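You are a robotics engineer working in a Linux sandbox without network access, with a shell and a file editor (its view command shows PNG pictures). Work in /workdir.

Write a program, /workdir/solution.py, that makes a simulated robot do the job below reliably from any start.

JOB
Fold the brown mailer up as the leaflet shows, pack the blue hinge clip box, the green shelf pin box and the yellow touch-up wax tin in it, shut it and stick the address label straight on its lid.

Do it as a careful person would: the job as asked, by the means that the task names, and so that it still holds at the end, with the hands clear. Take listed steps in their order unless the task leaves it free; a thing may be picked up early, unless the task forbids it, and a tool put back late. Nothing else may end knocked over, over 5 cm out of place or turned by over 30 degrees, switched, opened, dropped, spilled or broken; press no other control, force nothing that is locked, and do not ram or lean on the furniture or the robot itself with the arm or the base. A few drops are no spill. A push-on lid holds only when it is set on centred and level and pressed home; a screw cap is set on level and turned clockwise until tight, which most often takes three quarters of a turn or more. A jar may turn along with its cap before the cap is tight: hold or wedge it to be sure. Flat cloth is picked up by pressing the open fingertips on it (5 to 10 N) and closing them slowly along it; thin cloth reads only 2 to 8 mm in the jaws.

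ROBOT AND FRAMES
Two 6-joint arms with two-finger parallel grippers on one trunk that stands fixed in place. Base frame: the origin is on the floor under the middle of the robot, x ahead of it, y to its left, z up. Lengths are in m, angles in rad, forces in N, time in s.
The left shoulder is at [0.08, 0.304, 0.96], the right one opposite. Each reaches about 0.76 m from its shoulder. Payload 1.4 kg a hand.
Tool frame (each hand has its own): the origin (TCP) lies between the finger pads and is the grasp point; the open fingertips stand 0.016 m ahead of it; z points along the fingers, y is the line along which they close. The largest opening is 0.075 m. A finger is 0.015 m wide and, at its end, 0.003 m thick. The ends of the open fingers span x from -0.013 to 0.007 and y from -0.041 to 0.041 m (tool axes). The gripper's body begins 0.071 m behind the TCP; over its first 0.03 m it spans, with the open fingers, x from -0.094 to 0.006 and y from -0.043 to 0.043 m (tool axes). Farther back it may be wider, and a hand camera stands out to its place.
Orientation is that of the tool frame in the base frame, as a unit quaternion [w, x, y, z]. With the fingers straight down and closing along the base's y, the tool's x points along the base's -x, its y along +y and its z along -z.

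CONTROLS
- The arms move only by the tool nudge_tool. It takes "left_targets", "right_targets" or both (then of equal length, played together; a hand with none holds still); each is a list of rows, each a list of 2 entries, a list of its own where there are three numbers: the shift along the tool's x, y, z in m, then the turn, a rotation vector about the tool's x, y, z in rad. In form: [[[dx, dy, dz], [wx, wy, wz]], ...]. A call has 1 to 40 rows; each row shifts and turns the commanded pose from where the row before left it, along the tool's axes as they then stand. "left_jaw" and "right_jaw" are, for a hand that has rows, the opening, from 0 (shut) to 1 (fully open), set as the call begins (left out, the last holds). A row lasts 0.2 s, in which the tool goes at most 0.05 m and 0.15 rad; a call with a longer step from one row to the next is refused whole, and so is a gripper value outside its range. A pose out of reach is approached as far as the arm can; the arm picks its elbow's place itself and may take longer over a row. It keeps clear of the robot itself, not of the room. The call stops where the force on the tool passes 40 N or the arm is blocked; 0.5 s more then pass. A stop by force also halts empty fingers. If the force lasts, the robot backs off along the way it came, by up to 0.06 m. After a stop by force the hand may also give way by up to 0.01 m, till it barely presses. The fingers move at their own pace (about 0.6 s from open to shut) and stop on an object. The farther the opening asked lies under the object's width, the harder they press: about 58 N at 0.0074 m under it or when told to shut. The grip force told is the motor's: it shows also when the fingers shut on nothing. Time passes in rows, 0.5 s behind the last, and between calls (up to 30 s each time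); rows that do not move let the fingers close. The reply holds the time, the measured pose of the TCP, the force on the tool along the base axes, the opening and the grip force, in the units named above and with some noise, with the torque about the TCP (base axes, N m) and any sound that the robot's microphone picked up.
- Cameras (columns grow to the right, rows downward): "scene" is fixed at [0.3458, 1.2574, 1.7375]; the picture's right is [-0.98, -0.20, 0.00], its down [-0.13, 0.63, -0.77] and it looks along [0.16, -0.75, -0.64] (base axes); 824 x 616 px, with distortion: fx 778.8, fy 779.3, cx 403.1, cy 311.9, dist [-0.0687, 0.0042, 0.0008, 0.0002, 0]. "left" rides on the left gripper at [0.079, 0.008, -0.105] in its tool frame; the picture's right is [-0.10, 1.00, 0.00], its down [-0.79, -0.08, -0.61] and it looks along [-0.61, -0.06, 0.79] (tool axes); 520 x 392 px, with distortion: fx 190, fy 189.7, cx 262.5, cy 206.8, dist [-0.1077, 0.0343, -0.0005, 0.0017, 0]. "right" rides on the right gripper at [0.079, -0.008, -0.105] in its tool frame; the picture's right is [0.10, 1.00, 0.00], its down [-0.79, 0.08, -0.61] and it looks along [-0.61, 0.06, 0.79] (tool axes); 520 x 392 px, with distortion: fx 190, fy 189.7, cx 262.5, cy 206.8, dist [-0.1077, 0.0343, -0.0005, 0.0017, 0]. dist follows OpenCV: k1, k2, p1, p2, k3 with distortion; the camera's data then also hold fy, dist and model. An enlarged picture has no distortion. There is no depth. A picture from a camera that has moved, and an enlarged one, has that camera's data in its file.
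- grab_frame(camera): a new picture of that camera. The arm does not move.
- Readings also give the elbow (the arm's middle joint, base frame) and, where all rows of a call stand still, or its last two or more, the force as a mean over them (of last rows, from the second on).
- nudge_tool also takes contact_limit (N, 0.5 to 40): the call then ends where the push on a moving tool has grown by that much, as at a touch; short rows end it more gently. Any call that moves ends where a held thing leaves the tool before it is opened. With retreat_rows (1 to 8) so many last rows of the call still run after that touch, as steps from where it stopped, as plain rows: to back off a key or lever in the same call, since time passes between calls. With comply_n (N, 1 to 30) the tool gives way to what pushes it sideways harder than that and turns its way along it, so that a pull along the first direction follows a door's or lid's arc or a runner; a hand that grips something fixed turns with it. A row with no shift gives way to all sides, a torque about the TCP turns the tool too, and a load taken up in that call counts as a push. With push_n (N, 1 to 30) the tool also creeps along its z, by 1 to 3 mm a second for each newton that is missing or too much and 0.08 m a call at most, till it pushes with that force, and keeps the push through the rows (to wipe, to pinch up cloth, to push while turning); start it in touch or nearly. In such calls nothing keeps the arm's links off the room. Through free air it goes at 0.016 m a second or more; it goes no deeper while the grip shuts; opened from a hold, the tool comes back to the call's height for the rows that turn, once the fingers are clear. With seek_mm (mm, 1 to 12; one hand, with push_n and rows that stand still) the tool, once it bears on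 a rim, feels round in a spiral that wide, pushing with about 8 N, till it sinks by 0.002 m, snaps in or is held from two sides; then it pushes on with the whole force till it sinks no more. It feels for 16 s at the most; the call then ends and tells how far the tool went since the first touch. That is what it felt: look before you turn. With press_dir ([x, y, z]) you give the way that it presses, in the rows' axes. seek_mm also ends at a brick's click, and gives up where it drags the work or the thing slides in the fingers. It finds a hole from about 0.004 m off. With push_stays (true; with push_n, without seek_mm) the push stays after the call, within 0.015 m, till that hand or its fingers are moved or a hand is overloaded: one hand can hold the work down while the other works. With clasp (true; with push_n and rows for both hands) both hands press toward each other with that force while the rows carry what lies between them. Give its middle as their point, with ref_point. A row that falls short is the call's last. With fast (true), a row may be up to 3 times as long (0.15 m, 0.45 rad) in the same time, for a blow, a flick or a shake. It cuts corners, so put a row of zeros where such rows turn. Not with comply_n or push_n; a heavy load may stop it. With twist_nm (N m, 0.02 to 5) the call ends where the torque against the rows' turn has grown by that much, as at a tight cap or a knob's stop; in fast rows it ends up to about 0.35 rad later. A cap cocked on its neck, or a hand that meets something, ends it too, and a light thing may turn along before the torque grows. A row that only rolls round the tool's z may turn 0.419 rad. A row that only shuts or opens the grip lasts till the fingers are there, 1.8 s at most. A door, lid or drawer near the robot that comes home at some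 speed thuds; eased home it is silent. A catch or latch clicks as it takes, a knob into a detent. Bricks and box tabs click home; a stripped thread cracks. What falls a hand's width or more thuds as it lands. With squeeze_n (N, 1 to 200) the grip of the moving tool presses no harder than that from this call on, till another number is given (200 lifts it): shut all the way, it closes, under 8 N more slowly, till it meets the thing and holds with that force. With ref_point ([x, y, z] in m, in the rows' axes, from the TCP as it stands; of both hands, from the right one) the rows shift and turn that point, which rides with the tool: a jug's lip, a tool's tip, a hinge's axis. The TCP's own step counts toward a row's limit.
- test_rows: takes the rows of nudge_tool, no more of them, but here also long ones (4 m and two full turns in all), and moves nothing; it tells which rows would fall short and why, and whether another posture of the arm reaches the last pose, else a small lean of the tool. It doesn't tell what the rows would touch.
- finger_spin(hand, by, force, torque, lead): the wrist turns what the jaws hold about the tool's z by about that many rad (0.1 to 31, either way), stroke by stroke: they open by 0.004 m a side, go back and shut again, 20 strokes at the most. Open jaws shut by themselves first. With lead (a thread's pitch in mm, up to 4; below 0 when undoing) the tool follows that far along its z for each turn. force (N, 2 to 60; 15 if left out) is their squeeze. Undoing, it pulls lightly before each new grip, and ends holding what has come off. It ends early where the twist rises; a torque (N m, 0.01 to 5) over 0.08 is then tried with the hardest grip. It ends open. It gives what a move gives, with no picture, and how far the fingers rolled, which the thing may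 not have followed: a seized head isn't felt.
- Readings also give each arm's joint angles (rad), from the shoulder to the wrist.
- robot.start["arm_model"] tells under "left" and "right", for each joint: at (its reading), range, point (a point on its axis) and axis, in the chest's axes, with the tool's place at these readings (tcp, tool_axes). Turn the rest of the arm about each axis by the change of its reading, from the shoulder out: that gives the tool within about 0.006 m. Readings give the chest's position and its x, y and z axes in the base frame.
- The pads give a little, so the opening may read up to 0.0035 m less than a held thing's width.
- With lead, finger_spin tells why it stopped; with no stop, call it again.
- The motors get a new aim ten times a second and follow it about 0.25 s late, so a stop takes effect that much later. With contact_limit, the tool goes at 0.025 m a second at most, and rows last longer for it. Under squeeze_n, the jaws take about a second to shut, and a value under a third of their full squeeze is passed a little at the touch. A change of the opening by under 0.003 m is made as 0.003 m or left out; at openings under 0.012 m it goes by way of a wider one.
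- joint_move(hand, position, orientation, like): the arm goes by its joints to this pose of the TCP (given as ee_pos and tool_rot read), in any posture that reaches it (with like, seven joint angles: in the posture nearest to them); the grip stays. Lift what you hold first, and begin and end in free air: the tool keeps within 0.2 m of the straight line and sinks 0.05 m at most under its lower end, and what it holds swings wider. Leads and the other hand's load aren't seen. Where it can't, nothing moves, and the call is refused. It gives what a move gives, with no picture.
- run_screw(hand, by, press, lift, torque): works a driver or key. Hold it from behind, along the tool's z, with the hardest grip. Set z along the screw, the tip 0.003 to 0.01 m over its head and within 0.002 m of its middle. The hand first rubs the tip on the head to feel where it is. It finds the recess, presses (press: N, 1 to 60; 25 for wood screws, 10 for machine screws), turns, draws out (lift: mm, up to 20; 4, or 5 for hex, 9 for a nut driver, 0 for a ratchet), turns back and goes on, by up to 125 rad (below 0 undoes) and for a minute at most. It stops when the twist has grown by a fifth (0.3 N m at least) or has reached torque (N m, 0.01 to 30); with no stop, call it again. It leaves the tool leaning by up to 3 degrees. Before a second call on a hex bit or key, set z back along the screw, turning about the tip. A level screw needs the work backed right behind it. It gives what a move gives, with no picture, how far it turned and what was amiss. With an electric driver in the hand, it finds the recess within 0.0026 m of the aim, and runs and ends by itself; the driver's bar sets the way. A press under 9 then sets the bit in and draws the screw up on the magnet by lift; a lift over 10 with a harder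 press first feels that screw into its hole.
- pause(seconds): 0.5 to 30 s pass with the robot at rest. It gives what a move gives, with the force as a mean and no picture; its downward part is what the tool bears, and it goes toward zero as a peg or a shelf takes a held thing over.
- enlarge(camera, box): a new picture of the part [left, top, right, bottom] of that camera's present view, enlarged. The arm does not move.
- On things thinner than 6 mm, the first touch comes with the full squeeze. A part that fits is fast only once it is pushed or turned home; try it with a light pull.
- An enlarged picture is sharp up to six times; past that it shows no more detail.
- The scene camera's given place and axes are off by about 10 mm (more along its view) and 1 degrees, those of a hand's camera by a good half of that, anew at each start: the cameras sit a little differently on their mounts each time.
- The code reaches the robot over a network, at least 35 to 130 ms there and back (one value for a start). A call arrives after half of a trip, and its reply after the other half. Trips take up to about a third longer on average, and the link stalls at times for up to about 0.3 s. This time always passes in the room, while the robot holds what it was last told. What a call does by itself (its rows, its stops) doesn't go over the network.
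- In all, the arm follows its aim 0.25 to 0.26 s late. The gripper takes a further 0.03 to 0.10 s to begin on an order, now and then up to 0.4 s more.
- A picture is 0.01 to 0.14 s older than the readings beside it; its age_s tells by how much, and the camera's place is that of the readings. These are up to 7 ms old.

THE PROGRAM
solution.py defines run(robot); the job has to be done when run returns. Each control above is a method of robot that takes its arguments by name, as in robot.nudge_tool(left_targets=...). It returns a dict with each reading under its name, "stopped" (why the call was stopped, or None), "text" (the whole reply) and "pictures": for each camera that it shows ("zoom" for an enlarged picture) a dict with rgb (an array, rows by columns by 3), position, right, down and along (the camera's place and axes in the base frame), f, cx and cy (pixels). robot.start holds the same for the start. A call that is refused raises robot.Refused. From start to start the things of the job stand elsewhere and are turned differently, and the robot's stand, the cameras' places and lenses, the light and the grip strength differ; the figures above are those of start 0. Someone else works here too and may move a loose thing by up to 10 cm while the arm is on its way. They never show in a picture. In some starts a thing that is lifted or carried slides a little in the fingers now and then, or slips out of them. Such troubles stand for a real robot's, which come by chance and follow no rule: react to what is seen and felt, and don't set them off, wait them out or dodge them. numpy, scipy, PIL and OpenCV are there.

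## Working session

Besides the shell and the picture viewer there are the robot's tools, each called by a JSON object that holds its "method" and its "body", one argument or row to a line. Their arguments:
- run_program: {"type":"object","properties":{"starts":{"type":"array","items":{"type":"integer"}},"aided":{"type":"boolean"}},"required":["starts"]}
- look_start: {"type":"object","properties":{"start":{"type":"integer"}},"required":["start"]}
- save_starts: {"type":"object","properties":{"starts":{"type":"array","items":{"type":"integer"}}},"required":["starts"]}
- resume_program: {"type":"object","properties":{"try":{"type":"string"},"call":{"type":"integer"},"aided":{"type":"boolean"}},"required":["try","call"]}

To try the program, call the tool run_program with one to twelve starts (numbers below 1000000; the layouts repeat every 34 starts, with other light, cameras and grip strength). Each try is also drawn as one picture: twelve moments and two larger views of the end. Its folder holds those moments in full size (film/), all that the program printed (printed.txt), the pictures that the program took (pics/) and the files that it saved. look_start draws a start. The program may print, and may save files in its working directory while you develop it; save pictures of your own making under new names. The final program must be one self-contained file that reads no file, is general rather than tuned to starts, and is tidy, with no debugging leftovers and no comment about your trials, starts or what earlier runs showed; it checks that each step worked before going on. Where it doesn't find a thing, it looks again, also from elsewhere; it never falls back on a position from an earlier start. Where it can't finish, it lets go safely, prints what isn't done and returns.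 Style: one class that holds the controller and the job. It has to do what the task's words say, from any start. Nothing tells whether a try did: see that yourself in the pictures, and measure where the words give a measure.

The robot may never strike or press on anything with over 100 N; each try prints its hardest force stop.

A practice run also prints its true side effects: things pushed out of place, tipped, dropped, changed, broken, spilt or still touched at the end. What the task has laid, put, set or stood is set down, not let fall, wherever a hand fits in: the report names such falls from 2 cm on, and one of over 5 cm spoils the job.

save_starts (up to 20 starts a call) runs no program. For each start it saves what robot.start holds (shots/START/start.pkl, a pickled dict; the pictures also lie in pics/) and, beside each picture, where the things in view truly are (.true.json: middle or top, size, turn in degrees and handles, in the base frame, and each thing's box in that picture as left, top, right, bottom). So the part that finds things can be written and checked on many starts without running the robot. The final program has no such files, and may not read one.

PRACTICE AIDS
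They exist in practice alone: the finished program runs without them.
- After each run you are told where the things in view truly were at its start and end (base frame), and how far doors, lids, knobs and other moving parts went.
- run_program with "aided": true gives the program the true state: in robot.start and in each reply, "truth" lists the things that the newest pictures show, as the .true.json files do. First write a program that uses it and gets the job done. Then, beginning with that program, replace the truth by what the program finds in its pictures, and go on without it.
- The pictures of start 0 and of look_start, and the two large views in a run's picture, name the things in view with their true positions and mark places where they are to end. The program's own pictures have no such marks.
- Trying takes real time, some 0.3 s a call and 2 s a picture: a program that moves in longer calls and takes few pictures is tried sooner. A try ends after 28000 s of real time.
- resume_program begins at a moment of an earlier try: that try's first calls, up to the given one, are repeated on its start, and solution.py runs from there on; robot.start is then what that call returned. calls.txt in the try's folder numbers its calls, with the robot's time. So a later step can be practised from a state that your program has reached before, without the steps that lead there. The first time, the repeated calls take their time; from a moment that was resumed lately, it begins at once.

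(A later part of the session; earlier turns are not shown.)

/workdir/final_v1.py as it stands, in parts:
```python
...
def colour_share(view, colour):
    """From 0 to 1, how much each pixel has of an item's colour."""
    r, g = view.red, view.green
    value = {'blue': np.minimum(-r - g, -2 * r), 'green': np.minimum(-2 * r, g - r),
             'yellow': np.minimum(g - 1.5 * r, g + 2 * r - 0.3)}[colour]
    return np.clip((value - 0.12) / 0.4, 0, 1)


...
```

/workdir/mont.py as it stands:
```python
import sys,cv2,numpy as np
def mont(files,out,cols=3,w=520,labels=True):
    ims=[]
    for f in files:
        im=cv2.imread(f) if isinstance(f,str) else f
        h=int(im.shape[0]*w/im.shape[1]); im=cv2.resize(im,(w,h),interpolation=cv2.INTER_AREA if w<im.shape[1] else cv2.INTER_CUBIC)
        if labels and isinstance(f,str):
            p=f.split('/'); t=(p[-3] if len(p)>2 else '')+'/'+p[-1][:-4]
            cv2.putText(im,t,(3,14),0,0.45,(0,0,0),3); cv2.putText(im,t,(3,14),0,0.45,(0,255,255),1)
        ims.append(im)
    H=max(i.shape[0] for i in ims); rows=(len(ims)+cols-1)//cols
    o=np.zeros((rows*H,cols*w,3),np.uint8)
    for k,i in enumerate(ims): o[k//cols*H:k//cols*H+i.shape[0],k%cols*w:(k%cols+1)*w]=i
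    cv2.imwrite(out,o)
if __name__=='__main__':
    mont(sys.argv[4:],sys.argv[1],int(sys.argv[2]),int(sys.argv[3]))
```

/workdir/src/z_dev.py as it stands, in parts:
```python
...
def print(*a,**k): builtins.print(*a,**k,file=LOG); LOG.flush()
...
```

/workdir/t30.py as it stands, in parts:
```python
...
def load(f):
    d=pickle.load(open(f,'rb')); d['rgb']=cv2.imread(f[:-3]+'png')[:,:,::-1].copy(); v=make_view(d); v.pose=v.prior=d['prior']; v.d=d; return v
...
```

View /workdir/runs/097_start106/film.png

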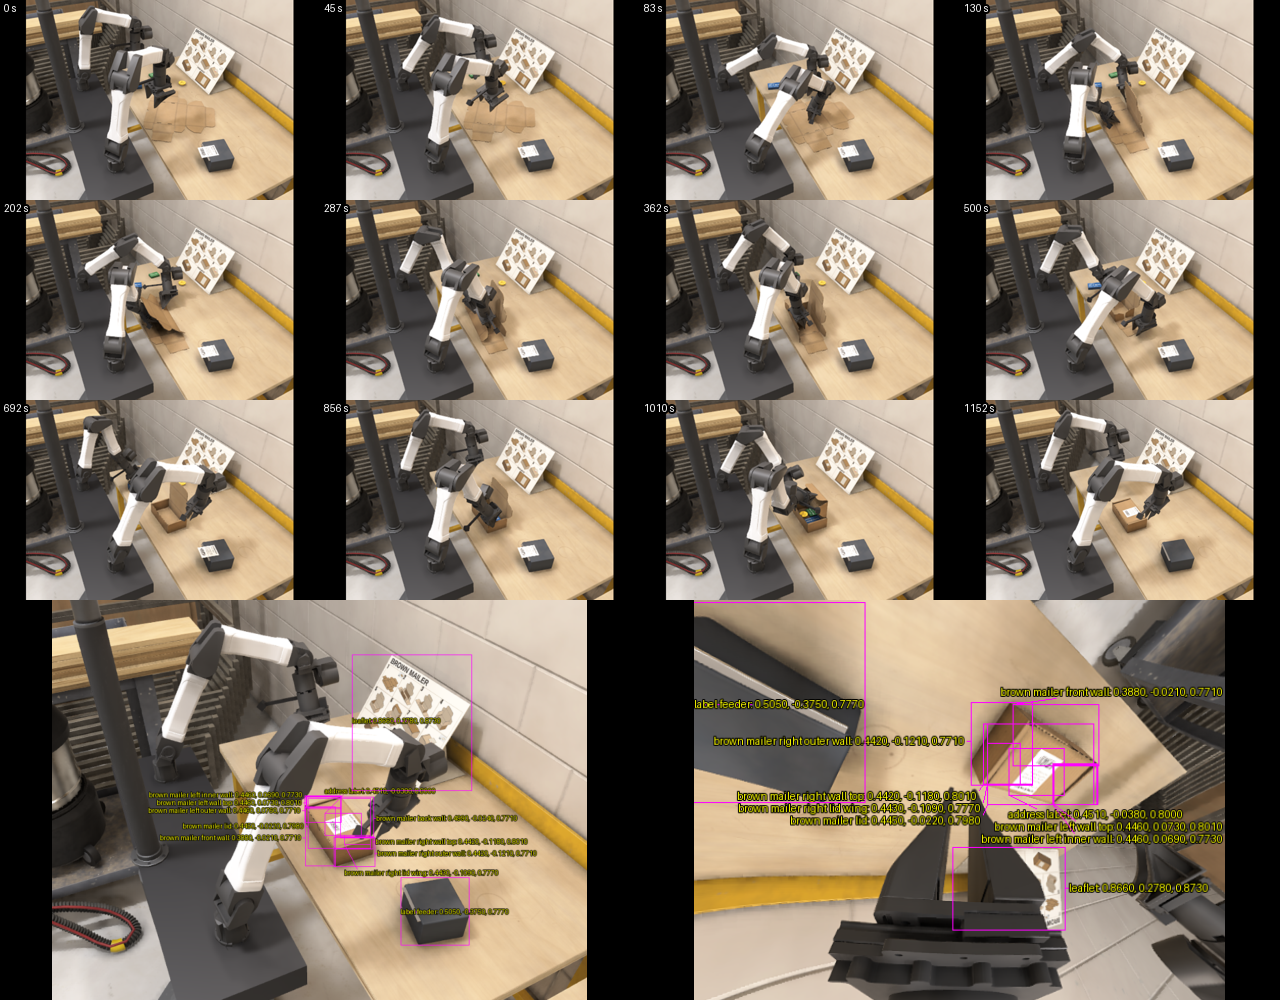

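```bash
cd /workdir && cat > inside.py <<'EOF'
import sys,glob,json,cv2,numpy as np
from mont import mont
import final_v1 as S
ins,ends=[],[]
for d in sorted(glob.glob(f'runs/{int(sys.argv[1]):03d}_*')):
    fs=sorted(glob.glob(d+'/pics/*_left.png'),key=lambda f:int(f.split('/')[-1].split('_')[0]))
    best=None
    for f in fs[len(fs)//2:]:
        j=json.load(open(f[:-4]+'.json')); 
        if 0.95<j['position'][2]<1.05 and j['right'][0]**2>0.7 and j['along'][2]<-0.7:
            im=cv2.imread(f); log=np.log(cv2.GaussianBlur(im[:,:,::-1].astype(np.float32),(0,0),.7)+4)
            v=S.SimpleNamespace(red=log[...,0]-log[...,1],green=log[...,1]-log[...,2])
            a=min((S.colour_share(v,c)[60:260,170:360]>0.5).sum() for c in('blue','green','yellow'))
            if best is None or a>best[0]: best=(a,f)
    def tag(im):
        im=im.copy(); cv2.putText(im,d.split('start')[-1],(3,16),0,0.55,(0,0,0),3); cv2.putText(im,d.split('start')[-1],(3,16),0,0.55,(255,255,255),1); return im
    print(d,best)
    if best: ins.append(tag(cv2.imread(best[1])[70:250,160:370]))
    ends.append(tag(cv2.imread(fs[-1])[60:260,130:390]))
mont(ins,'v/ins.png',4,330); mont(ends,'v/ends.png',4,330)
EOF
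python3 inside.py 97
```

```text
runs/097_start102 (np.int64(326), 'runs/097_start102/pics/508_left.png')
runs/097_start103 (np.int64(1396), 'runs/097_start103/pics/523_left.png')
runs/097_start104 (np.int64(987), 'runs/097_start104/pics/622_left.png')
runs/097_start105 (np.int64(1296), 'runs/097_start105/pics/556_left.png')
runs/097_start106 None
runs/097_start107 (np.int64(617), 'runs/097_start107/pics/525_left.png')
runs/097_start108 (np.int64(980), 'runs/097_start108/pics/520_left.png')
runs/097_start109 (np.int64(574), 'runs/097_start109/pics/549_left.png')
runs/097_start110 (np.int64(734), 'runs/097_start110/pics/538_left.png')
runs/097_start111 (np.int64(427), 'runs/097_start111/pics/578_left.png')
runs/097_start112 (np.int64(1411), 'runs/097_start112/pics/560_left.png')
runs/097_start113 (np.int64(142), 'runs/097_start113/pics/553_left.png')
```

```bash
cd /workdir && cat > inside.py <<'EOF'
import sys,glob,json,cv2,numpy as np
from mont import mont
ins,ends=[],[]
for d in sorted(glob.glob(f'runs/{int(sys.argv[1]):03d}_*')):
    fs=sorted(glob.glob(d+'/pics/*_left.png'),key=lambda f:int(f.split('/')[-1].split('_')[0]))
    c=[]
    for f in fs[len(fs)//2:]:
        j=json.load(open(f[:-4]+'.json')); a=j['along']
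        if abs(j['position'][2]-1.011)<0.02 and abs(a[2]+0.79)<0.07 and a[1]<-0.5: c.append(f)
    def tag(im):
        im=im.copy(); cv2.putText(im,d.split('start')[-1],(3,16),0,0.55,(0,0,0),3); cv2.putText(im,d.split('start')[-1],(3,16),0,0.55,(255,255,255),1); return im
    print(d,[f.split('/')[-1][:3] for f in c])
    if c: ins.append(tag(cv2.imread(c[-1])[130:330,140:380]))
    ends.append(tag(cv2.imread(fs[-1])[60:260,130:390]))
mont(ins,'v/ins.png',4,330); mont(ends,'v/ends.png',4,330)
EOF
python3 inside.py 97
```

```text
runs/097_start102 ['454', '508']
runs/097_start103 []
runs/097_start104 ['559', '590', '622']
runs/097_start105 ['467', '501', '556']
runs/097_start106 []
runs/097_start107 []
runs/097_start108 ['430', '485', '520']
runs/097_start109 ['483', '515', '549']
runs/097_start110 ['452', '486', '538']
runs/097_start111 ['515', '547', '578']
runs/097_start112 ['496', '528', '560']
runs/097_start113 ['452', '488', '553']
```

View /workdir/v/ins.png

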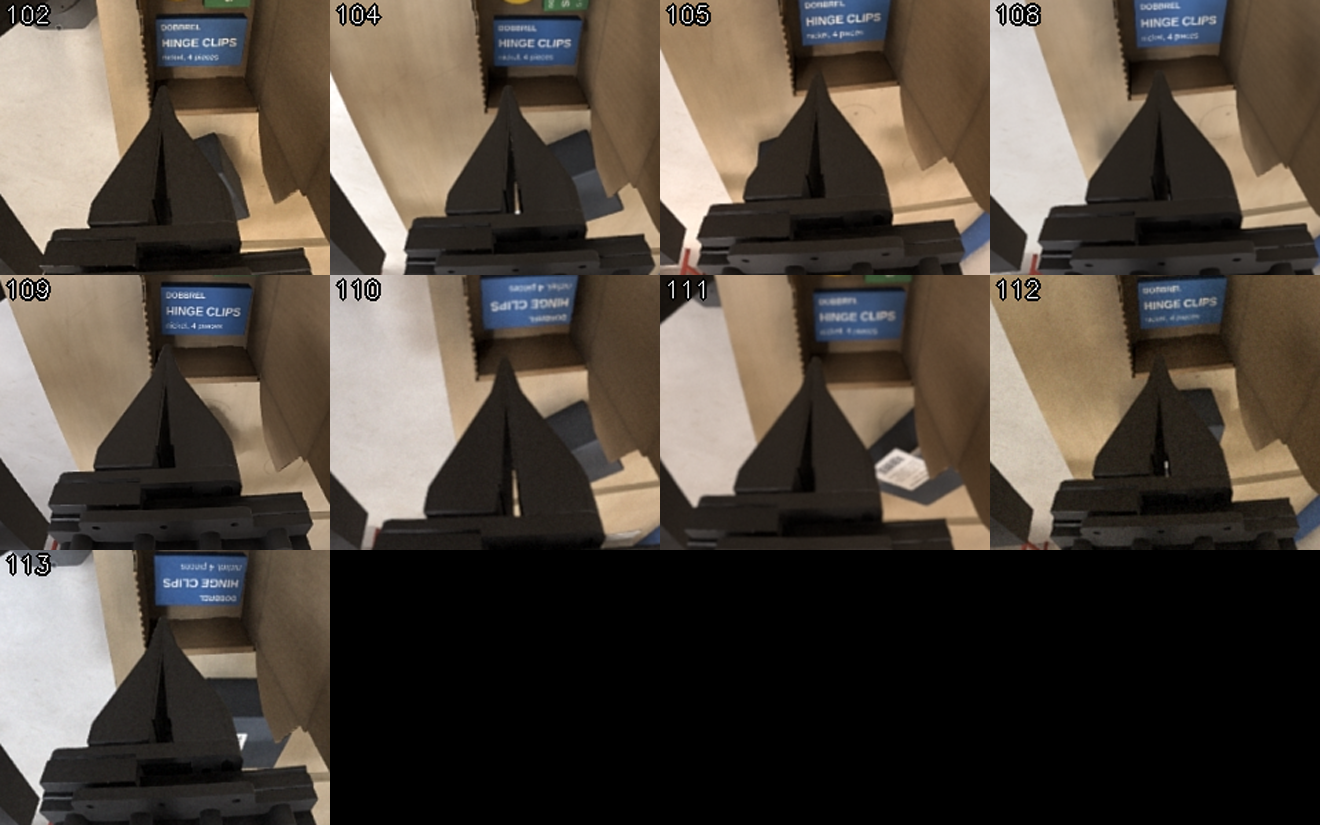

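View /workdir/v/ends.png

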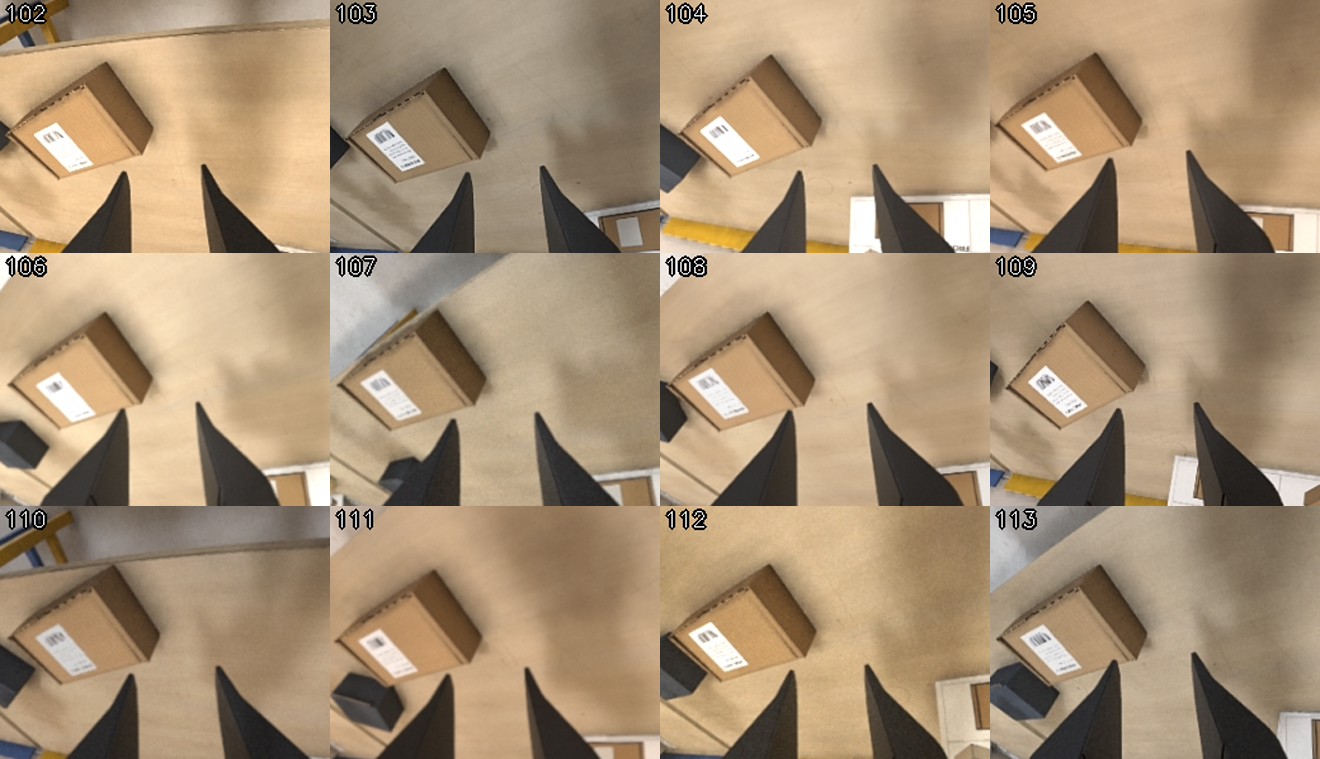

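```bash
cd /workdir && sed -i 's/abs(j\[.position.\]\[2\]-1.011)<0.02 and abs(a\[2\]+0.79)<0.07 and a\[1\]<-0.5/abs(j["position"][2]-1.011)<0.03 and abs(a[2]+0.79)<0.14 and a[1]<-0.4 and abs(j["right"][0])>0.9/; s/\[130:330,140:380\]/[30:215,160:380]/' inside.py && python3 inside.py 97
```

```text
runs/097_start102 ['454', '508']
runs/097_start103 ['458', '490', '523']
runs/097_start104 ['559', '590', '622']
runs/097_start105 ['467', '501', '556']
runs/097_start106 ['429', '462', '516']
runs/097_start107 ['426', '469', '525']
runs/097_start108 ['430', '485', '520']
runs/097_start109 ['483', '515', '549']
runs/097_start110 ['452', '486', '538']
runs/097_start111 ['515', '547', '578']
runs/097_start112 ['496', '528', '560']
runs/097_start113 ['452', '488', '553']
```

View /workdir/v/ins.png

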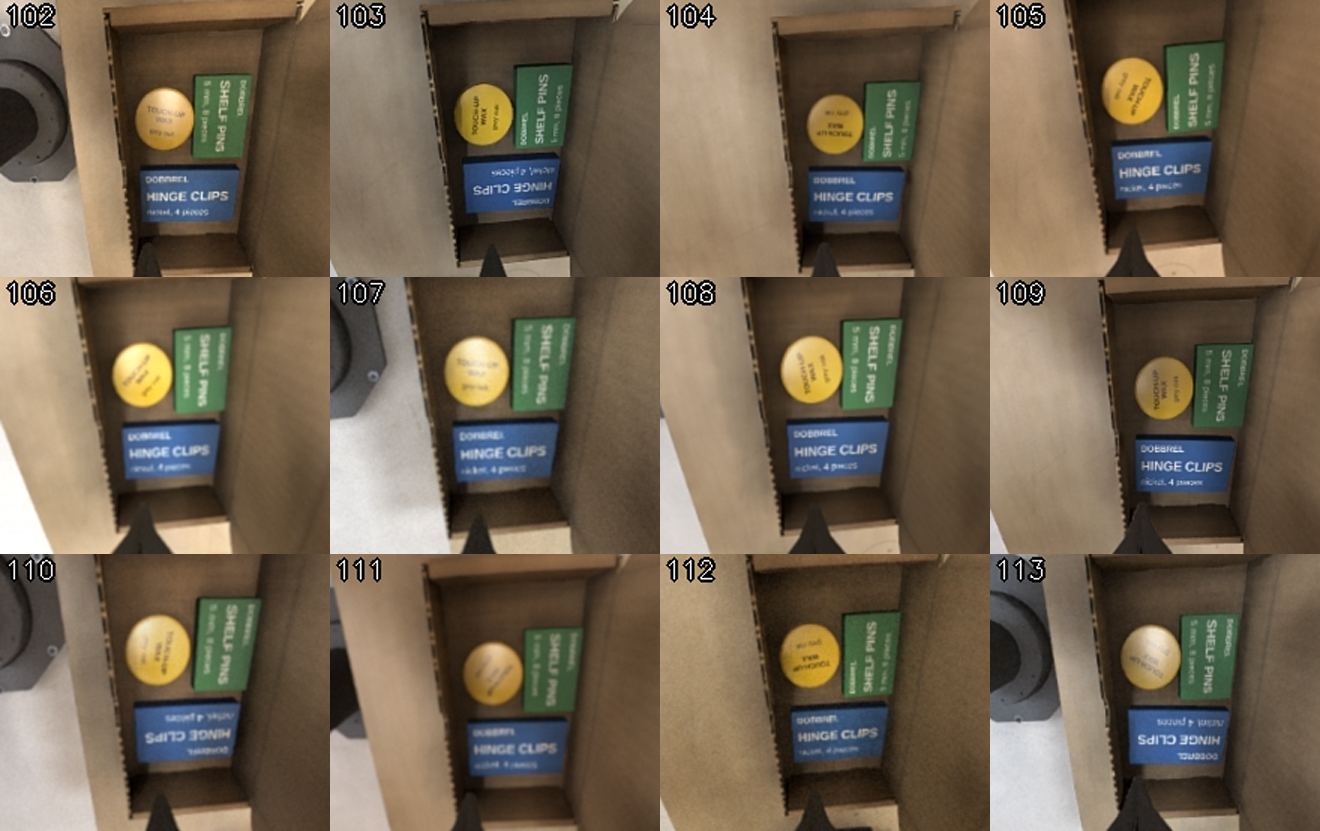

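```bash
cd /workdir && grep -v "nudge_tool$\|grab_frame$\|pause$\|joint_move$" runs/097_start106/calls.txt | cut -c1-200 | head -30; cmp solution.py final_v1.py && echo same
```

```text
same
```

{"method": "run_program", "body": {
  "starts": [114,115,116,117,118,119,120,121,122,123,124,125]
}}

```text
start 114: the program ran to its end; ended at 1171 s after 645 calls; force stops 1, the hardest at 40 N; side effects: none; picture: runs/098_start114/film.png
truly, at the start (base frame, m): brown mailer middle [0.423, 0.019, 0.741], turned -101.0 degrees; blue hinge clip box middle [0.485, 0.284, 0.749], turned 0.0 degrees; brown mailer inside top [0.427, 0.019, 0.743], turned -101.0 degrees; green shelf pin box middle [0.593, 0.292, 0.748], turned -86.0 degrees; yellow touch-up wax tin middle [0.307, 0.27, 0.748], turned 59.0 degrees; address label middle [0.356, -0.33, 0.815], turned -72.0 degrees; brown mailer right front ear middle [0.319, -0.083, 0.741], turned to -0.0 degrees (shut 90.0, open 0.0); brown mailer right outer wall middle [0.4, -0.106, 0.741], turned to -0.0 degrees (shut 90.0, open 0.0); brown mailer right wall top middle [0.394, -0.139, 0.741], turned to 0.0 degrees (shut 90.0, open 0.0); brown mailer right inner wall middle [0.388, -0.17, 0.741], turned to 0.0 degrees (shut 90.0, open 0.0); brown mailer front wall middle [0.34, 0.035, 0.741], turned to 0.0 degrees (shut 90.0, open 0.0); brown mailer right back ear middle [0.484, -0.113, 0.741], turned to 0.0 degrees (shut 90.0, open 0.0); label feeder middle [0.397, -0.317, 0.777], turned -72.0 degrees; brown mailer back wall middle [0.507, 0.004, 0.741], turned to -0.0 degrees (shut 90.0, open 0.0); brown mailer left front ear middle [0.363, 0.152, 0.741], turned to -0.0 degrees (shut 90.0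, open 0.0); brown mailer right lid wing middle [0.57, -0.118, 0.741], turned to 0.0 degrees (shut 90.0, open 0.0)
truly, at the end (base frame, m): address label middle [0.459, -0.039, 0.8], turned -70.0 degrees; brown mailer right wall top middle [0.481, -0.111, 0.801], turned to 87.8 degrees (shut 90.0, open 0.0); brown mailer left wall top middle [0.416, 0.068, 0.801], turned to 80.9 degrees (shut 90.0, open 0.0); brown mailer right outer wall middle [0.483, -0.114, 0.771], turned to 89.5 degrees (shut 90.0, open 0.0); brown mailer right lid wing middle [0.479, -0.103, 0.777], turned to 90.5 degrees (shut 90.0, open 0.0); brown mailer right inner wall middle [0.48, -0.107, 0.772], turned to 91.5 degrees (shut 90.0, open 0.0); brown mailer left outer wall middle [0.415, 0.071, 0.771], turned to 89.6 degrees (shut 90.0, open 0.0); label feeder middle [0.397, -0.317, 0.777], turned -72.0 degrees; brown mailer left inner wall middle [0.417, 0.064, 0.773], turned to 98.3 degrees (shut 90.0, open 0.0); brown mailer lid middle [0.449, -0.021, 0.798], turned to 91.3 degrees (shut 90.0, open 0.0); brown mailer front wall middle [0.396, -0.041, 0.771], turned to 89.2 degrees (shut 90.0, open 0.0); leaflet middle [0.766, 0.304, 0.873], turned -96.0 degrees
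truly, parts that move: brown mailer right front ear turns from 90 (shut) to 0 (open) degrees: -0 at the start, -25.2 to 156.6 on the way, 89.5 at the end; brown mailer right outer wall turns from 90 (shut) to 0 (open) degrees: -0 at the start, -0 to 90.6 on the way, 89.5 at the end; brown mailer right wall top turns from 90 (shut) to 0 (open) degrees: 0 at the start, 0 to 90 on the way, 87.8 at the end; brown mailer right inner wall turns from 90 (shut) to 0 (open) degrees: 0 at the start, -0.1 to 111.4 on the way, 91.5 at the end; brown mailer front wall turns from 90 (shut) to 0 (open) degrees: 0 at the start, 0 to 145.3 on the way, 89.2 at the end; brown mailer right back ear turns from 90 (shut) to 0 (open) degrees: 0 at the start, -13.6 to 172 on the way, 89.5 at the end; brown mailer back wall turns from 90 (shut) to 0 (open) degrees: -0 at the start, -0 to 147 on the way, 91.2 at the end; brown mailer left front ear turns from 90 (shut) to 0 (open) degrees: -0 at the start, -25.5 to 161.3 on the way, 89.5 at the end
The mailer is folded, packed, shut and labelled.

start 115: the program ran to its end; ended at 1123 s after 623 calls; force stops 0; side effects: none; picture: runs/098_start115/film.png
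truly, at the start (base frame, m): brown mailer middle [0.468, 0.019, 0.741], turned -135.0 degrees; blue hinge clip box middle [0.536, 0.34, 0.749], turned -139.0 degrees; brown mailer inside top [0.47, 0.016, 0.743], turned -135.0 degrees; green shelf pin box middle [0.374, 0.229, 0.748], turned -25.0 degrees; yellow touch-up wax tin middle [0.53, 0.241, 0.748], turned -60.0 degrees; address label middle [0.445, -0.311, 0.815], turned -73.0 degrees; brown mailer right wall top middle [0.354, -0.095, 0.741], turned to 0.0 degrees (shut 90.0, open 0.0); brown mailer right inner wall middle [0.331, -0.118, 0.741], turned to 0.0 degrees (shut 90.0, open 0.0); brown mailer right outer wall middle [0.377, -0.071, 0.741], turned to -0.0 degrees (shut 90.0, open 0.0); brown mailer right front ear middle [0.324, -0.006, 0.741], turned to -0.0 degrees (shut 90.0, open 0.0); brown mailer right back ear middle [0.442, -0.124, 0.741], turned to 0.0 degrees (shut 90.0, open 0.0); brown mailer front wall middle [0.408, 0.079, 0.741], turned to 0.0 degrees (shut 90.0, open 0.0); brown mailer right lid wing middle [0.51, -0.177, 0.741], turned to 0.0 degrees (shut 90.0, open 0.0); brown mailer back wall middle [0.528, -0.041, 0.741], turned to -0.0 degrees (shut 90.0, open 0.0); label feeder middle [0.486, -0.299, 0.777], turned -73.0 degrees; brown mailer lid middle [0.587, -0.1, 0.741], turned to -0.0 degrees (shut 90.0, open 0.0)
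truly, at the end (base frame, m): address label middle [0.458, -0.042, 0.8], turned -69.0 degrees; label feeder middle [0.486, -0.299, 0.777], turned -73.0 degrees; brown mailer right wall top middle [0.486, -0.114, 0.801], turned to 77.8 degrees (shut 90.0, open 0.0); brown mailer left wall top middle [0.412, 0.062, 0.801], turned to 82.3 degrees (shut 90.0, open 0.0); brown mailer right outer wall middle [0.487, -0.117, 0.771], turned to 89.7 degrees (shut 90.0, open 0.0); brown mailer right inner wall middle [0.484, -0.111, 0.773], turned to 101.4 degrees (shut 90.0, open 0.0); brown mailer left outer wall middle [0.411, 0.065, 0.771], turned to 89.6 degrees (shut 90.0, open 0.0); brown mailer left inner wall middle [0.413, 0.058, 0.772], turned to 97.0 degrees (shut 90.0, open 0.0); brown mailer left lid wing middle [0.416, 0.052, 0.777], turned to 95.1 degrees (shut 90.0, open 0.0); brown mailer lid middle [0.449, -0.026, 0.798], turned to 91.3 degrees (shut 90.0, open 0.0); brown mailer front wall middle [0.397, -0.048, 0.771], turned to 89.2 degrees (shut 90.0, open 0.0)
truly, parts that move: brown mailer right wall top turns from 90 (shut) to 0 (open) degrees: 0 at the start, 0 to 79.7 on the way, 77.8 at the end; brown mailer right inner wall turns from 90 (shut) to 0 (open) degrees: 0 at the start, -0.1 to 119.7 on the way, 101.4 at the end; brown mailer right outer wall turns from 90 (shut) to 0 (open) degrees: -0 at the start, -0 to 92.2 on the way, 89.7 at the end; brown mailer right front ear turns from 90 (shut) to 0 (open) degrees: -0 at the start, -27.9 to 172 on the way, 89.5 at the end; brown mailer right back ear turns from 90 (shut) to 0 (open) degrees: 0 at the start, -13.6 to 149.7 on the way, 89.5 at the end; brown mailer front wall turns from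 90 (shut) to 0 (open) degrees: 0 at the start, 0 to 146.5 on the way, 89.2 at the end; brown mailer right lid wing turns from 90 (shut) to 0 (open) degrees: 0 at the start, -0.6 to 159.3 on the way, 94.9 at the end; brown mailer back wall turns from 90 (shut) to 0 (open) degrees: -0 at the start, -0 to 147 on the way, 91.2 at the end
The mailer is folded, packed, shut and labelled.

start 116: the program ran to its end; ended at 1129 s after 646 calls; force stops 0; side effects: none; picture: runs/098_start116/film.png
truly, at the start (base frame, m): brown mailer middle [0.446, 0.123, 0.741], turned -95.0 degrees; blue hinge clip box middle [0.427, 0.548, 0.749], turned 131.0 degrees; brown mailer inside top [0.45, 0.123, 0.743], turned -95.0 degrees; green shelf pin box middle [0.539, 0.379, 0.748], turned -59.0 degrees; yellow touch-up wax tin middle [0.693, 0.381, 0.748], turned 156.0 degrees; address label middle [0.41, -0.239, 0.815], turned -106.0 degrees; brown mailer right front ear middle [0.352, 0.012, 0.741], turned to -0.0 degrees (shut 90.0, open 0.0); brown mailer right outer wall middle [0.434, -0.004, 0.741], turned to -0.0 degrees (shut 90.0, open 0.0); brown mailer front wall middle [0.361, 0.131, 0.741], turned to 0.0 degrees (shut 90.0, open 0.0); brown mailer right wall top middle [0.431, -0.037, 0.741], turned to 0.0 degrees (shut 90.0, open 0.0); brown mailer right inner wall middle [0.429, -0.069, 0.741], turned to 0.0 degrees (shut 90.0, open 0.0); brown mailer right back ear middle [0.518, -0.003, 0.741], turned to 0.0 degrees (shut 90.0, open 0.0); brown mailer left front ear middle [0.373, 0.249, 0.741], turned to -0.0 degrees (shut 90.0, open 0.0); label feeder middle [0.451, -0.251, 0.777], turned -106.0 degrees; brown mailer back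 wall middle [0.53, 0.116, 0.741], turned to -0.0 degrees (shut 90.0, open 0.0); brown mailer left outer wall middle [0.457, 0.251, 0.741], turned to -0.0 degrees (shut 90.0, open 0.0)
truly, at the end (base frame, m): address label middle [0.449, -0.019, 0.8], turned -87.0 degrees; label feeder middle [0.451, -0.25, 0.777], turned -106.0 degrees; brown mailer left wall top middle [0.446, 0.098, 0.801], turned to 81.0 degrees (shut 90.0, open 0.0); brown mailer right wall top middle [0.459, -0.092, 0.801], turned to 85.7 degrees (shut 90.0, open 0.0); brown mailer left outer wall middle [0.446, 0.101, 0.771], turned to 89.6 degrees (shut 90.0, open 0.0); brown mailer left inner wall middle [0.446, 0.094, 0.773], turned to 98.2 degrees (shut 90.0, open 0.0); brown mailer left lid wing middle [0.448, 0.088, 0.777], turned to 95.2 degrees (shut 90.0, open 0.0); brown mailer right outer wall middle [0.459, -0.095, 0.771], turned to 89.5 degrees (shut 90.0, open 0.0); brown mailer right inner wall middle [0.458, -0.088, 0.772], turned to 93.6 degrees (shut 90.0, open 0.0); brown mailer right lid wing middle [0.459, -0.082, 0.777], turned to 93.1 degrees (shut 90.0, open 0.0); brown mailer lid middle [0.453, 0.003, 0.798], turned to 91.4 degrees (shut 90.0, open 0.0); brown mailer front wall middle [0.397, -0.001, 0.771], turned to 89.3 degrees (shut 90.0, open 0.0)
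truly, parts that move: brown mailer right front ear turns from 90 (shut) to 0 (open) degrees: -0 at the start, -27.9 to 170.2 on the way, 89.5 at the end; brown mailer right outer wall turns from 90 (shut) to 0 (open) degrees: -0 at the start, -0 to 90.6 on the way, 89.5 at the end; brown mailer front wall turns from 90 (shut) to 0 (open) degrees: 0 at the start, 0 to 146.9 on the way, 89.3 at the end; brown mailer right wall top turns from 90 (shut) to 0 (open) degrees: 0 at the start, 0 to 88.3 on the way, 85.7 at the end; brown mailer right inner wall turns from 90 (shut) to 0 (open) degrees: 0 at the start, -0.1 to 112.3 on the way, 93.6 at the end; brown mailer right back ear turns from 90 (shut) to 0 (open) degrees: 0 at the start, -13.4 to 153.9 on the way, 89.5 at the end; brown mailer left front ear turns from 90 (shut) to 0 (open) degrees: -0 at the start, -28.2 to 172 on the way, 89.5 at the end; brown mailer back wall turns from 90 (shut) to 0 (open) degrees: -0 at the start, -0 to 146.6 on the way, 91 at the end
The mailer is folded, packed, shut and labelled.

start 117: the program ran to its end; ended at 1166 s after 675 calls; force stops 0; side effects: none; picture: runs/098_start117/film.png
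truly, at the start (base frame, m): brown mailer middle [0.391, 0.137, 0.742], turned -76.0 degrees; blue hinge clip box middle [0.562, 0.49, 0.749], turned -32.0 degrees; brown mailer inside top [0.395, 0.138, 0.743], turned -76.0 degrees; green shelf pin box middle [0.293, 0.543, 0.748], turned -123.0 degrees; yellow touch-up wax tin middle [0.588, 0.388, 0.748], turned 146.0 degrees; address label middle [0.378, -0.259, 0.815], turned -101.0 degrees; brown mailer left inner wall middle [0.343, 0.324, 0.742], turned to 0.0 degrees (shut 90.0, open 0.0); label feeder middle [0.42, -0.267, 0.777], turned -101.0 degrees; brown mailer left wall top middle [0.351, 0.293, 0.742], turned to 0.0 degrees (shut 90.0, open 0.0); brown mailer left outer wall middle [0.359, 0.261, 0.742], turned to -0.0 degrees (shut 90.0, open 0.0); brown mailer left front ear middle [0.28, 0.232, 0.742], turned to -0.0 degrees (shut 90.0, open 0.0); brown mailer left back ear middle [0.443, 0.274, 0.742], turned to 0.0 degrees (shut 90.0, open 0.0); brown mailer left lid wing middle [0.528, 0.284, 0.742], turned to 0.0 degrees (shut 90.0, open 0.0); brown mailer front wall middle [0.309, 0.116, 0.742], turned to 0.0 degrees (shut 90.0, open 0.0); brown mailer back wall middle [0.474, 0.158, 0.742], turned to 0.0 degrees (shut 90.0, open 0.0); brown mailer lid middle [0.554, 0.179, 0.742], turned to -0.0 degrees (shut 90.0, open 0.0)
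truly, at the end (base frame, m): address label middle [0.451, -0.044, 0.8], turned -86.0 degrees; label feeder middle [0.42, -0.267, 0.777], turned -101.0 degrees; brown mailer left wall top middle [0.441, 0.078, 0.801], turned to 81.3 degrees (shut 90.0, open 0.0); brown mailer right wall top middle [0.452, -0.112, 0.801], turned to 77.9 degrees (shut 90.0, open 0.0); brown mailer left outer wall middle [0.441, 0.081, 0.771], turned to 89.6 degrees (shut 90.0, open 0.0); brown mailer left inner wall middle [0.442, 0.074, 0.773], turned to 97.9 degrees (shut 90.0, open 0.0); brown mailer right outer wall middle [0.452, -0.116, 0.771], turned to 89.7 degrees (shut 90.0, open 0.0); brown mailer right inner wall middle [0.452, -0.109, 0.773], turned to 101.2 degrees (shut 90.0, open 0.0); brown mailer lid middle [0.447, -0.017, 0.798], turned to 91.4 degrees (shut 90.0, open 0.0); brown mailer front wall middle [0.391, -0.021, 0.771], turned to 89.3 degrees (shut 90.0, open 0.0); brown mailer tuck flap middle [0.394, -0.02, 0.77], turned to 88.2 degrees (shut 90.0, open 0.0); leaflet middle [0.765, 0.461, 0.873], turned -98.0 degrees
truly, parts that move: brown mailer left inner wall turns from 90 (shut) to 0 (open) degrees: 0 at the start, -0.1 to 107.6 on the way, 97.9 at the end; brown mailer left wall top turns from 90 (shut) to 0 (open) degrees: 0 at the start, -0.1 to 93.3 on the way, 81.3 at the end; brown mailer left outer wall turns from 90 (shut) to 0 (open) degrees: -0 at the start, -0 to 90.4 on the way, 89.6 at the end; brown mailer left front ear turns from 90 (shut) to 0 (open) degrees: -0 at the start, -30.2 to 161.9 on the way, 89.5 at the end; brown mailer left back ear turns from 90 (shut) to 0 (open) degrees: 0 at the start, -28.6 to 165.3 on the way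, 89.5 at the end; brown mailer left lid wing turns from 90 (shut) to 0 (open) degrees: 0 at the start, -57.5 to 161.3 on the way, 94.9 at the end; brown mailer front wall turns from 90 (shut) to 0 (open) degrees: 0 at the start, 0 to 147.2 on the way, 89.3 at the end; brown mailer back wall turns from 90 (shut) to 0 (open) degrees: 0 at the start, 0 to 147 on the way, 91.1 at the end
The mailer is folded, packed, shut and labelled.

start 118: the program ran to its end; ended at 1079 s after 598 calls; force stops 0; side effects: none; picture: runs/098_start118/film.png
truly, at the start (base frame, m): brown mailer middle [0.331, 0.023, 0.741], turned -93.0 degrees; blue hinge clip box middle [0.36, 0.388, 0.749], turned -153.0 degrees; brown mailer inside top [0.335, 0.023, 0.743], turned -93.0 degrees; green shelf pin box middle [0.547, 0.272, 0.748], turned -73.0 degrees; yellow touch-up wax tin middle [0.502, 0.376, 0.748], turned 161.0 degrees; address label middle [0.357, -0.288, 0.815], turned -74.0 degrees; brown mailer right front ear middle [0.242, -0.092, 0.741], turned to -0.0 degrees (shut 90.0, open 0.0); brown mailer left inner wall middle [0.341, 0.216, 0.741], turned to 0.0 degrees (shut 90.0, open 0.0); brown mailer left wall top middle [0.34, 0.184, 0.741], turned to 0.0 degrees (shut 90.0, open 0.0); brown mailer right outer wall middle [0.325, -0.105, 0.741], turned to -0.0 degrees (shut 90.0, open 0.0); brown mailer front wall middle [0.247, 0.027, 0.741], turned to -0.0 degrees (shut 90.0, open 0.0); brown mailer right wall top middle [0.323, -0.138, 0.741], turned to 0.0 degrees (shut 90.0, open 0.0); brown mailer left outer wall middle [0.338, 0.151, 0.741], turned to -0.0 degrees (shut 90.0, open 0.0); brown mailer left front ear middle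 [0.254, 0.147, 0.741], turned to -0.0 degrees (shut 90.0, open 0.0); brown mailer right inner wall middle [0.321, -0.17, 0.741], turned to 0.0 degrees (shut 90.0, open 0.0); brown mailer right back ear middle [0.409, -0.101, 0.741], turned to 0.0 degrees (shut 90.0, open 0.0)
truly, at the end (base frame, m): address label middle [0.442, -0.041, 0.8], turned -83.0 degrees; label feeder middle [0.398, -0.276, 0.777], turned -74.0 degrees; brown mailer right wall top middle [0.455, -0.116, 0.801], turned to 87.5 degrees (shut 90.0, open 0.0); brown mailer left wall top middle [0.429, 0.073, 0.801], turned to 81.6 degrees (shut 90.0, open 0.0); brown mailer right outer wall middle [0.455, -0.119, 0.771], turned to 89.5 degrees (shut 90.0, open 0.0); brown mailer right inner wall middle [0.454, -0.112, 0.772], turned to 91.8 degrees (shut 90.0, open 0.0); brown mailer right lid wing middle [0.454, -0.106, 0.777], turned to 94.3 degrees (shut 90.0, open 0.0); brown mailer left outer wall middle [0.429, 0.076, 0.771], turned to 89.6 degrees (shut 90.0, open 0.0); brown mailer left lid wing middle [0.431, 0.065, 0.777], turned to 90.3 degrees (shut 90.0, open 0.0); brown mailer left inner wall middle [0.43, 0.069, 0.773], turned to 97.6 degrees (shut 90.0, open 0.0); brown mailer lid middle [0.442, -0.021, 0.798], turned to 91.3 degrees (shut 90.0, open 0.0); brown mailer front wall middle [0.387, -0.029, 0.771], turned to 89.3 degrees (shut 90.0, open 0.0); leaflet middle [0.75, 0.366, 0.873], turned -97.0 degrees
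truly, parts that move: brown mailer right front ear turns from 90 (shut) to 0 (open) degrees: -0 at the start, -33.6 to 172 on the way, 89.5 at the end; brown mailer left inner wall turns from 90 (shut) to 0 (open) degrees: 0 at the start, -0.1 to 104.9 on the way, 97.6 at the end; brown mailer left wall top turns from 90 (shut) to 0 (open) degrees: 0 at the start, 0 to 89.1 on the way, 81.6 at the end; brown mailer right outer wall turns from 90 (shut) to 0 (open) degrees: -0 at the start, -0 to 91.6 on the way, 89.5 at the end; brown mailer front wall turns from 90 (shut) to 0 (open) degrees: -0 at the start, -0 to 148.2 on the way, 89.3 at the end; brown mailer right wall top turns from 90 (shut) to 0 (open) degrees: 0 at the start, 0 to 88.9 on the way, 87.5 at the end; brown mailer left outer wall turns from 90 (shut) to 0 (open) degrees: -0 at the start, -0 to 90.4 on the way, 89.6 at the end; brown mailer left front ear turns from 90 (shut) to 0 (open) degrees: -0 at the start, -34 to 169.1 on the way, 89.5 at the end
The mailer is folded, packed, shut and labelled.

start 119: the program ran to its end; ended at 1130 s after 657 calls; force stops 0; side effects: none; picture: runs/098_start119/film.png
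truly, at the start (base frame, m): brown mailer middle [0.371, 0.103, 0.741], turned -131.0 degrees; blue hinge clip box middle [0.251, 0.304, 0.749], turned -79.0 degrees; brown mailer inside top [0.374, 0.1, 0.743], turned -131.0 degrees; green shelf pin box middle [0.292, 0.486, 0.748], turned 118.0 degrees; yellow touch-up wax tin middle [0.494, 0.362, 0.748], turned -60.0 degrees; address label middle [0.33, -0.253, 0.815], turned -93.0 degrees; label feeder middle [0.373, -0.255, 0.777], turned -93.0 degrees; brown mailer left front ear middle [0.385, 0.248, 0.741], turned to -0.0 degrees (shut 90.0, open 0.0); brown mailer left inner wall middle [0.497, 0.249, 0.741], turned to 0.0 degrees (shut 90.0, open 0.0); brown mailer left wall top middle [0.476, 0.225, 0.741], turned to 0.0 degrees (shut 90.0, open 0.0); brown mailer front wall middle [0.307, 0.158, 0.741], turned to 0.0 degrees (shut 90.0, open 0.0); brown mailer right lid wing middle [0.428, -0.09, 0.741], turned to 0.0 degrees (shut 90.0, open 0.0); brown mailer left outer wall middle [0.454, 0.2, 0.741], turned to -0.0 degrees (shut 90.0, open 0.0); brown mailer right back ear middle [0.356, -0.042, 0.741], turned to 0.0 degrees (shut 90.0, open 0.0); brown mailer right inner wall middle [0.245, -0.044, 0.741], turned to 0.0 degrees (shut 90.0, open 0.0); brown mailer right wall top middle [0.266, -0.019, 0.741], turned to 0.0 degrees (shut 90.0, open 0.0)
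truly, at the end (base frame, m): address label middle [0.453, -0.032, 0.8], turned -85.0 degrees; label feeder middle [0.373, -0.255, 0.777], turned -93.0 degrees; brown mailer left wall top middle [0.446, 0.086, 0.801], turned to 81.9 degrees (shut 90.0, open 0.0); brown mailer right wall top middle [0.458, -0.104, 0.801], turned to 80.0 degrees (shut 90.0, open 0.0); brown mailer left outer wall middle [0.445, 0.089, 0.771], turned to 89.6 degrees (shut 90.0, open 0.0); brown mailer right outer wall middle [0.458, -0.107, 0.771], turned to 89.6 degrees (shut 90.0, open 0.0); brown mailer left inner wall middle [0.446, 0.082, 0.772], turned to 97.3 degrees (shut 90.0, open 0.0); brown mailer left lid wing middle [0.447, 0.076, 0.777], turned to 94.7 degrees (shut 90.0, open 0.0); brown mailer right lid wing middle [0.458, -0.095, 0.777], turned to 91.2 degrees (shut 90.0, open 0.0); brown mailer right inner wall middle [0.458, -0.1, 0.773], turned to 99.2 degrees (shut 90.0, open 0.0); brown mailer lid middle [0.452, -0.009, 0.798], turned to 91.2 degrees (shut 90.0, open 0.0); brown mailer front wall middle [0.396, -0.013, 0.771], turned to 89.2 degrees (shut 90.0, open 0.0); brown mailer tuck flap middle [0.399, -0.013, 0.77], turned to 88.3 degrees (shut 90.0, open 0.0); leaflet middle [0.71, 0.396, 0.873], turned -103.0 degrees
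truly, parts that move: brown mailer left front ear turns from 90 (shut) to 0 (open) degrees: -0 at the start, -37.6 to 169.6 on the way, 89.5 at the end; brown mailer left inner wall turns from 90 (shut) to 0 (open) degrees: 0 at the start, 0 to 106.1 on the way, 97.3 at the end; brown mailer left wall top turns from 90 (shut) to 0 (open) degrees: 0 at the start, -1.8 to 93.5 on the way, 81.9 at the end; brown mailer front wall turns from 90 (shut) to 0 (open) degrees: 0 at the start, 0 to 149.1 on the way, 89.2 at the end; brown mailer right lid wing turns from 90 (shut) to 0 (open) degrees: 0 at the start, -0.9 to 153.6 on the way, 91.2 at the end; brown mailer left outer wall turns from 90 (shut) to 0 (open) degrees: -0 at the start, -0 to 90.4 on the way, 89.6 at the end; brown mailer right back ear turns from 90 (shut) to 0 (open) degrees: 0 at the start, -13.5 to 172 on the way, 89.5 at the end; brown mailer right inner wall turns from 90 (shut) to 0 (open) degrees: 0 at the start, 0 to 111.5 on the way, 99.2 at the end
The mailer is folded, packed, shut and labelled.

start 120: the program ran to its end; ended at 1144 s after 680 calls; force stops 0; side effects: none; picture: runs/098_start120/film.png
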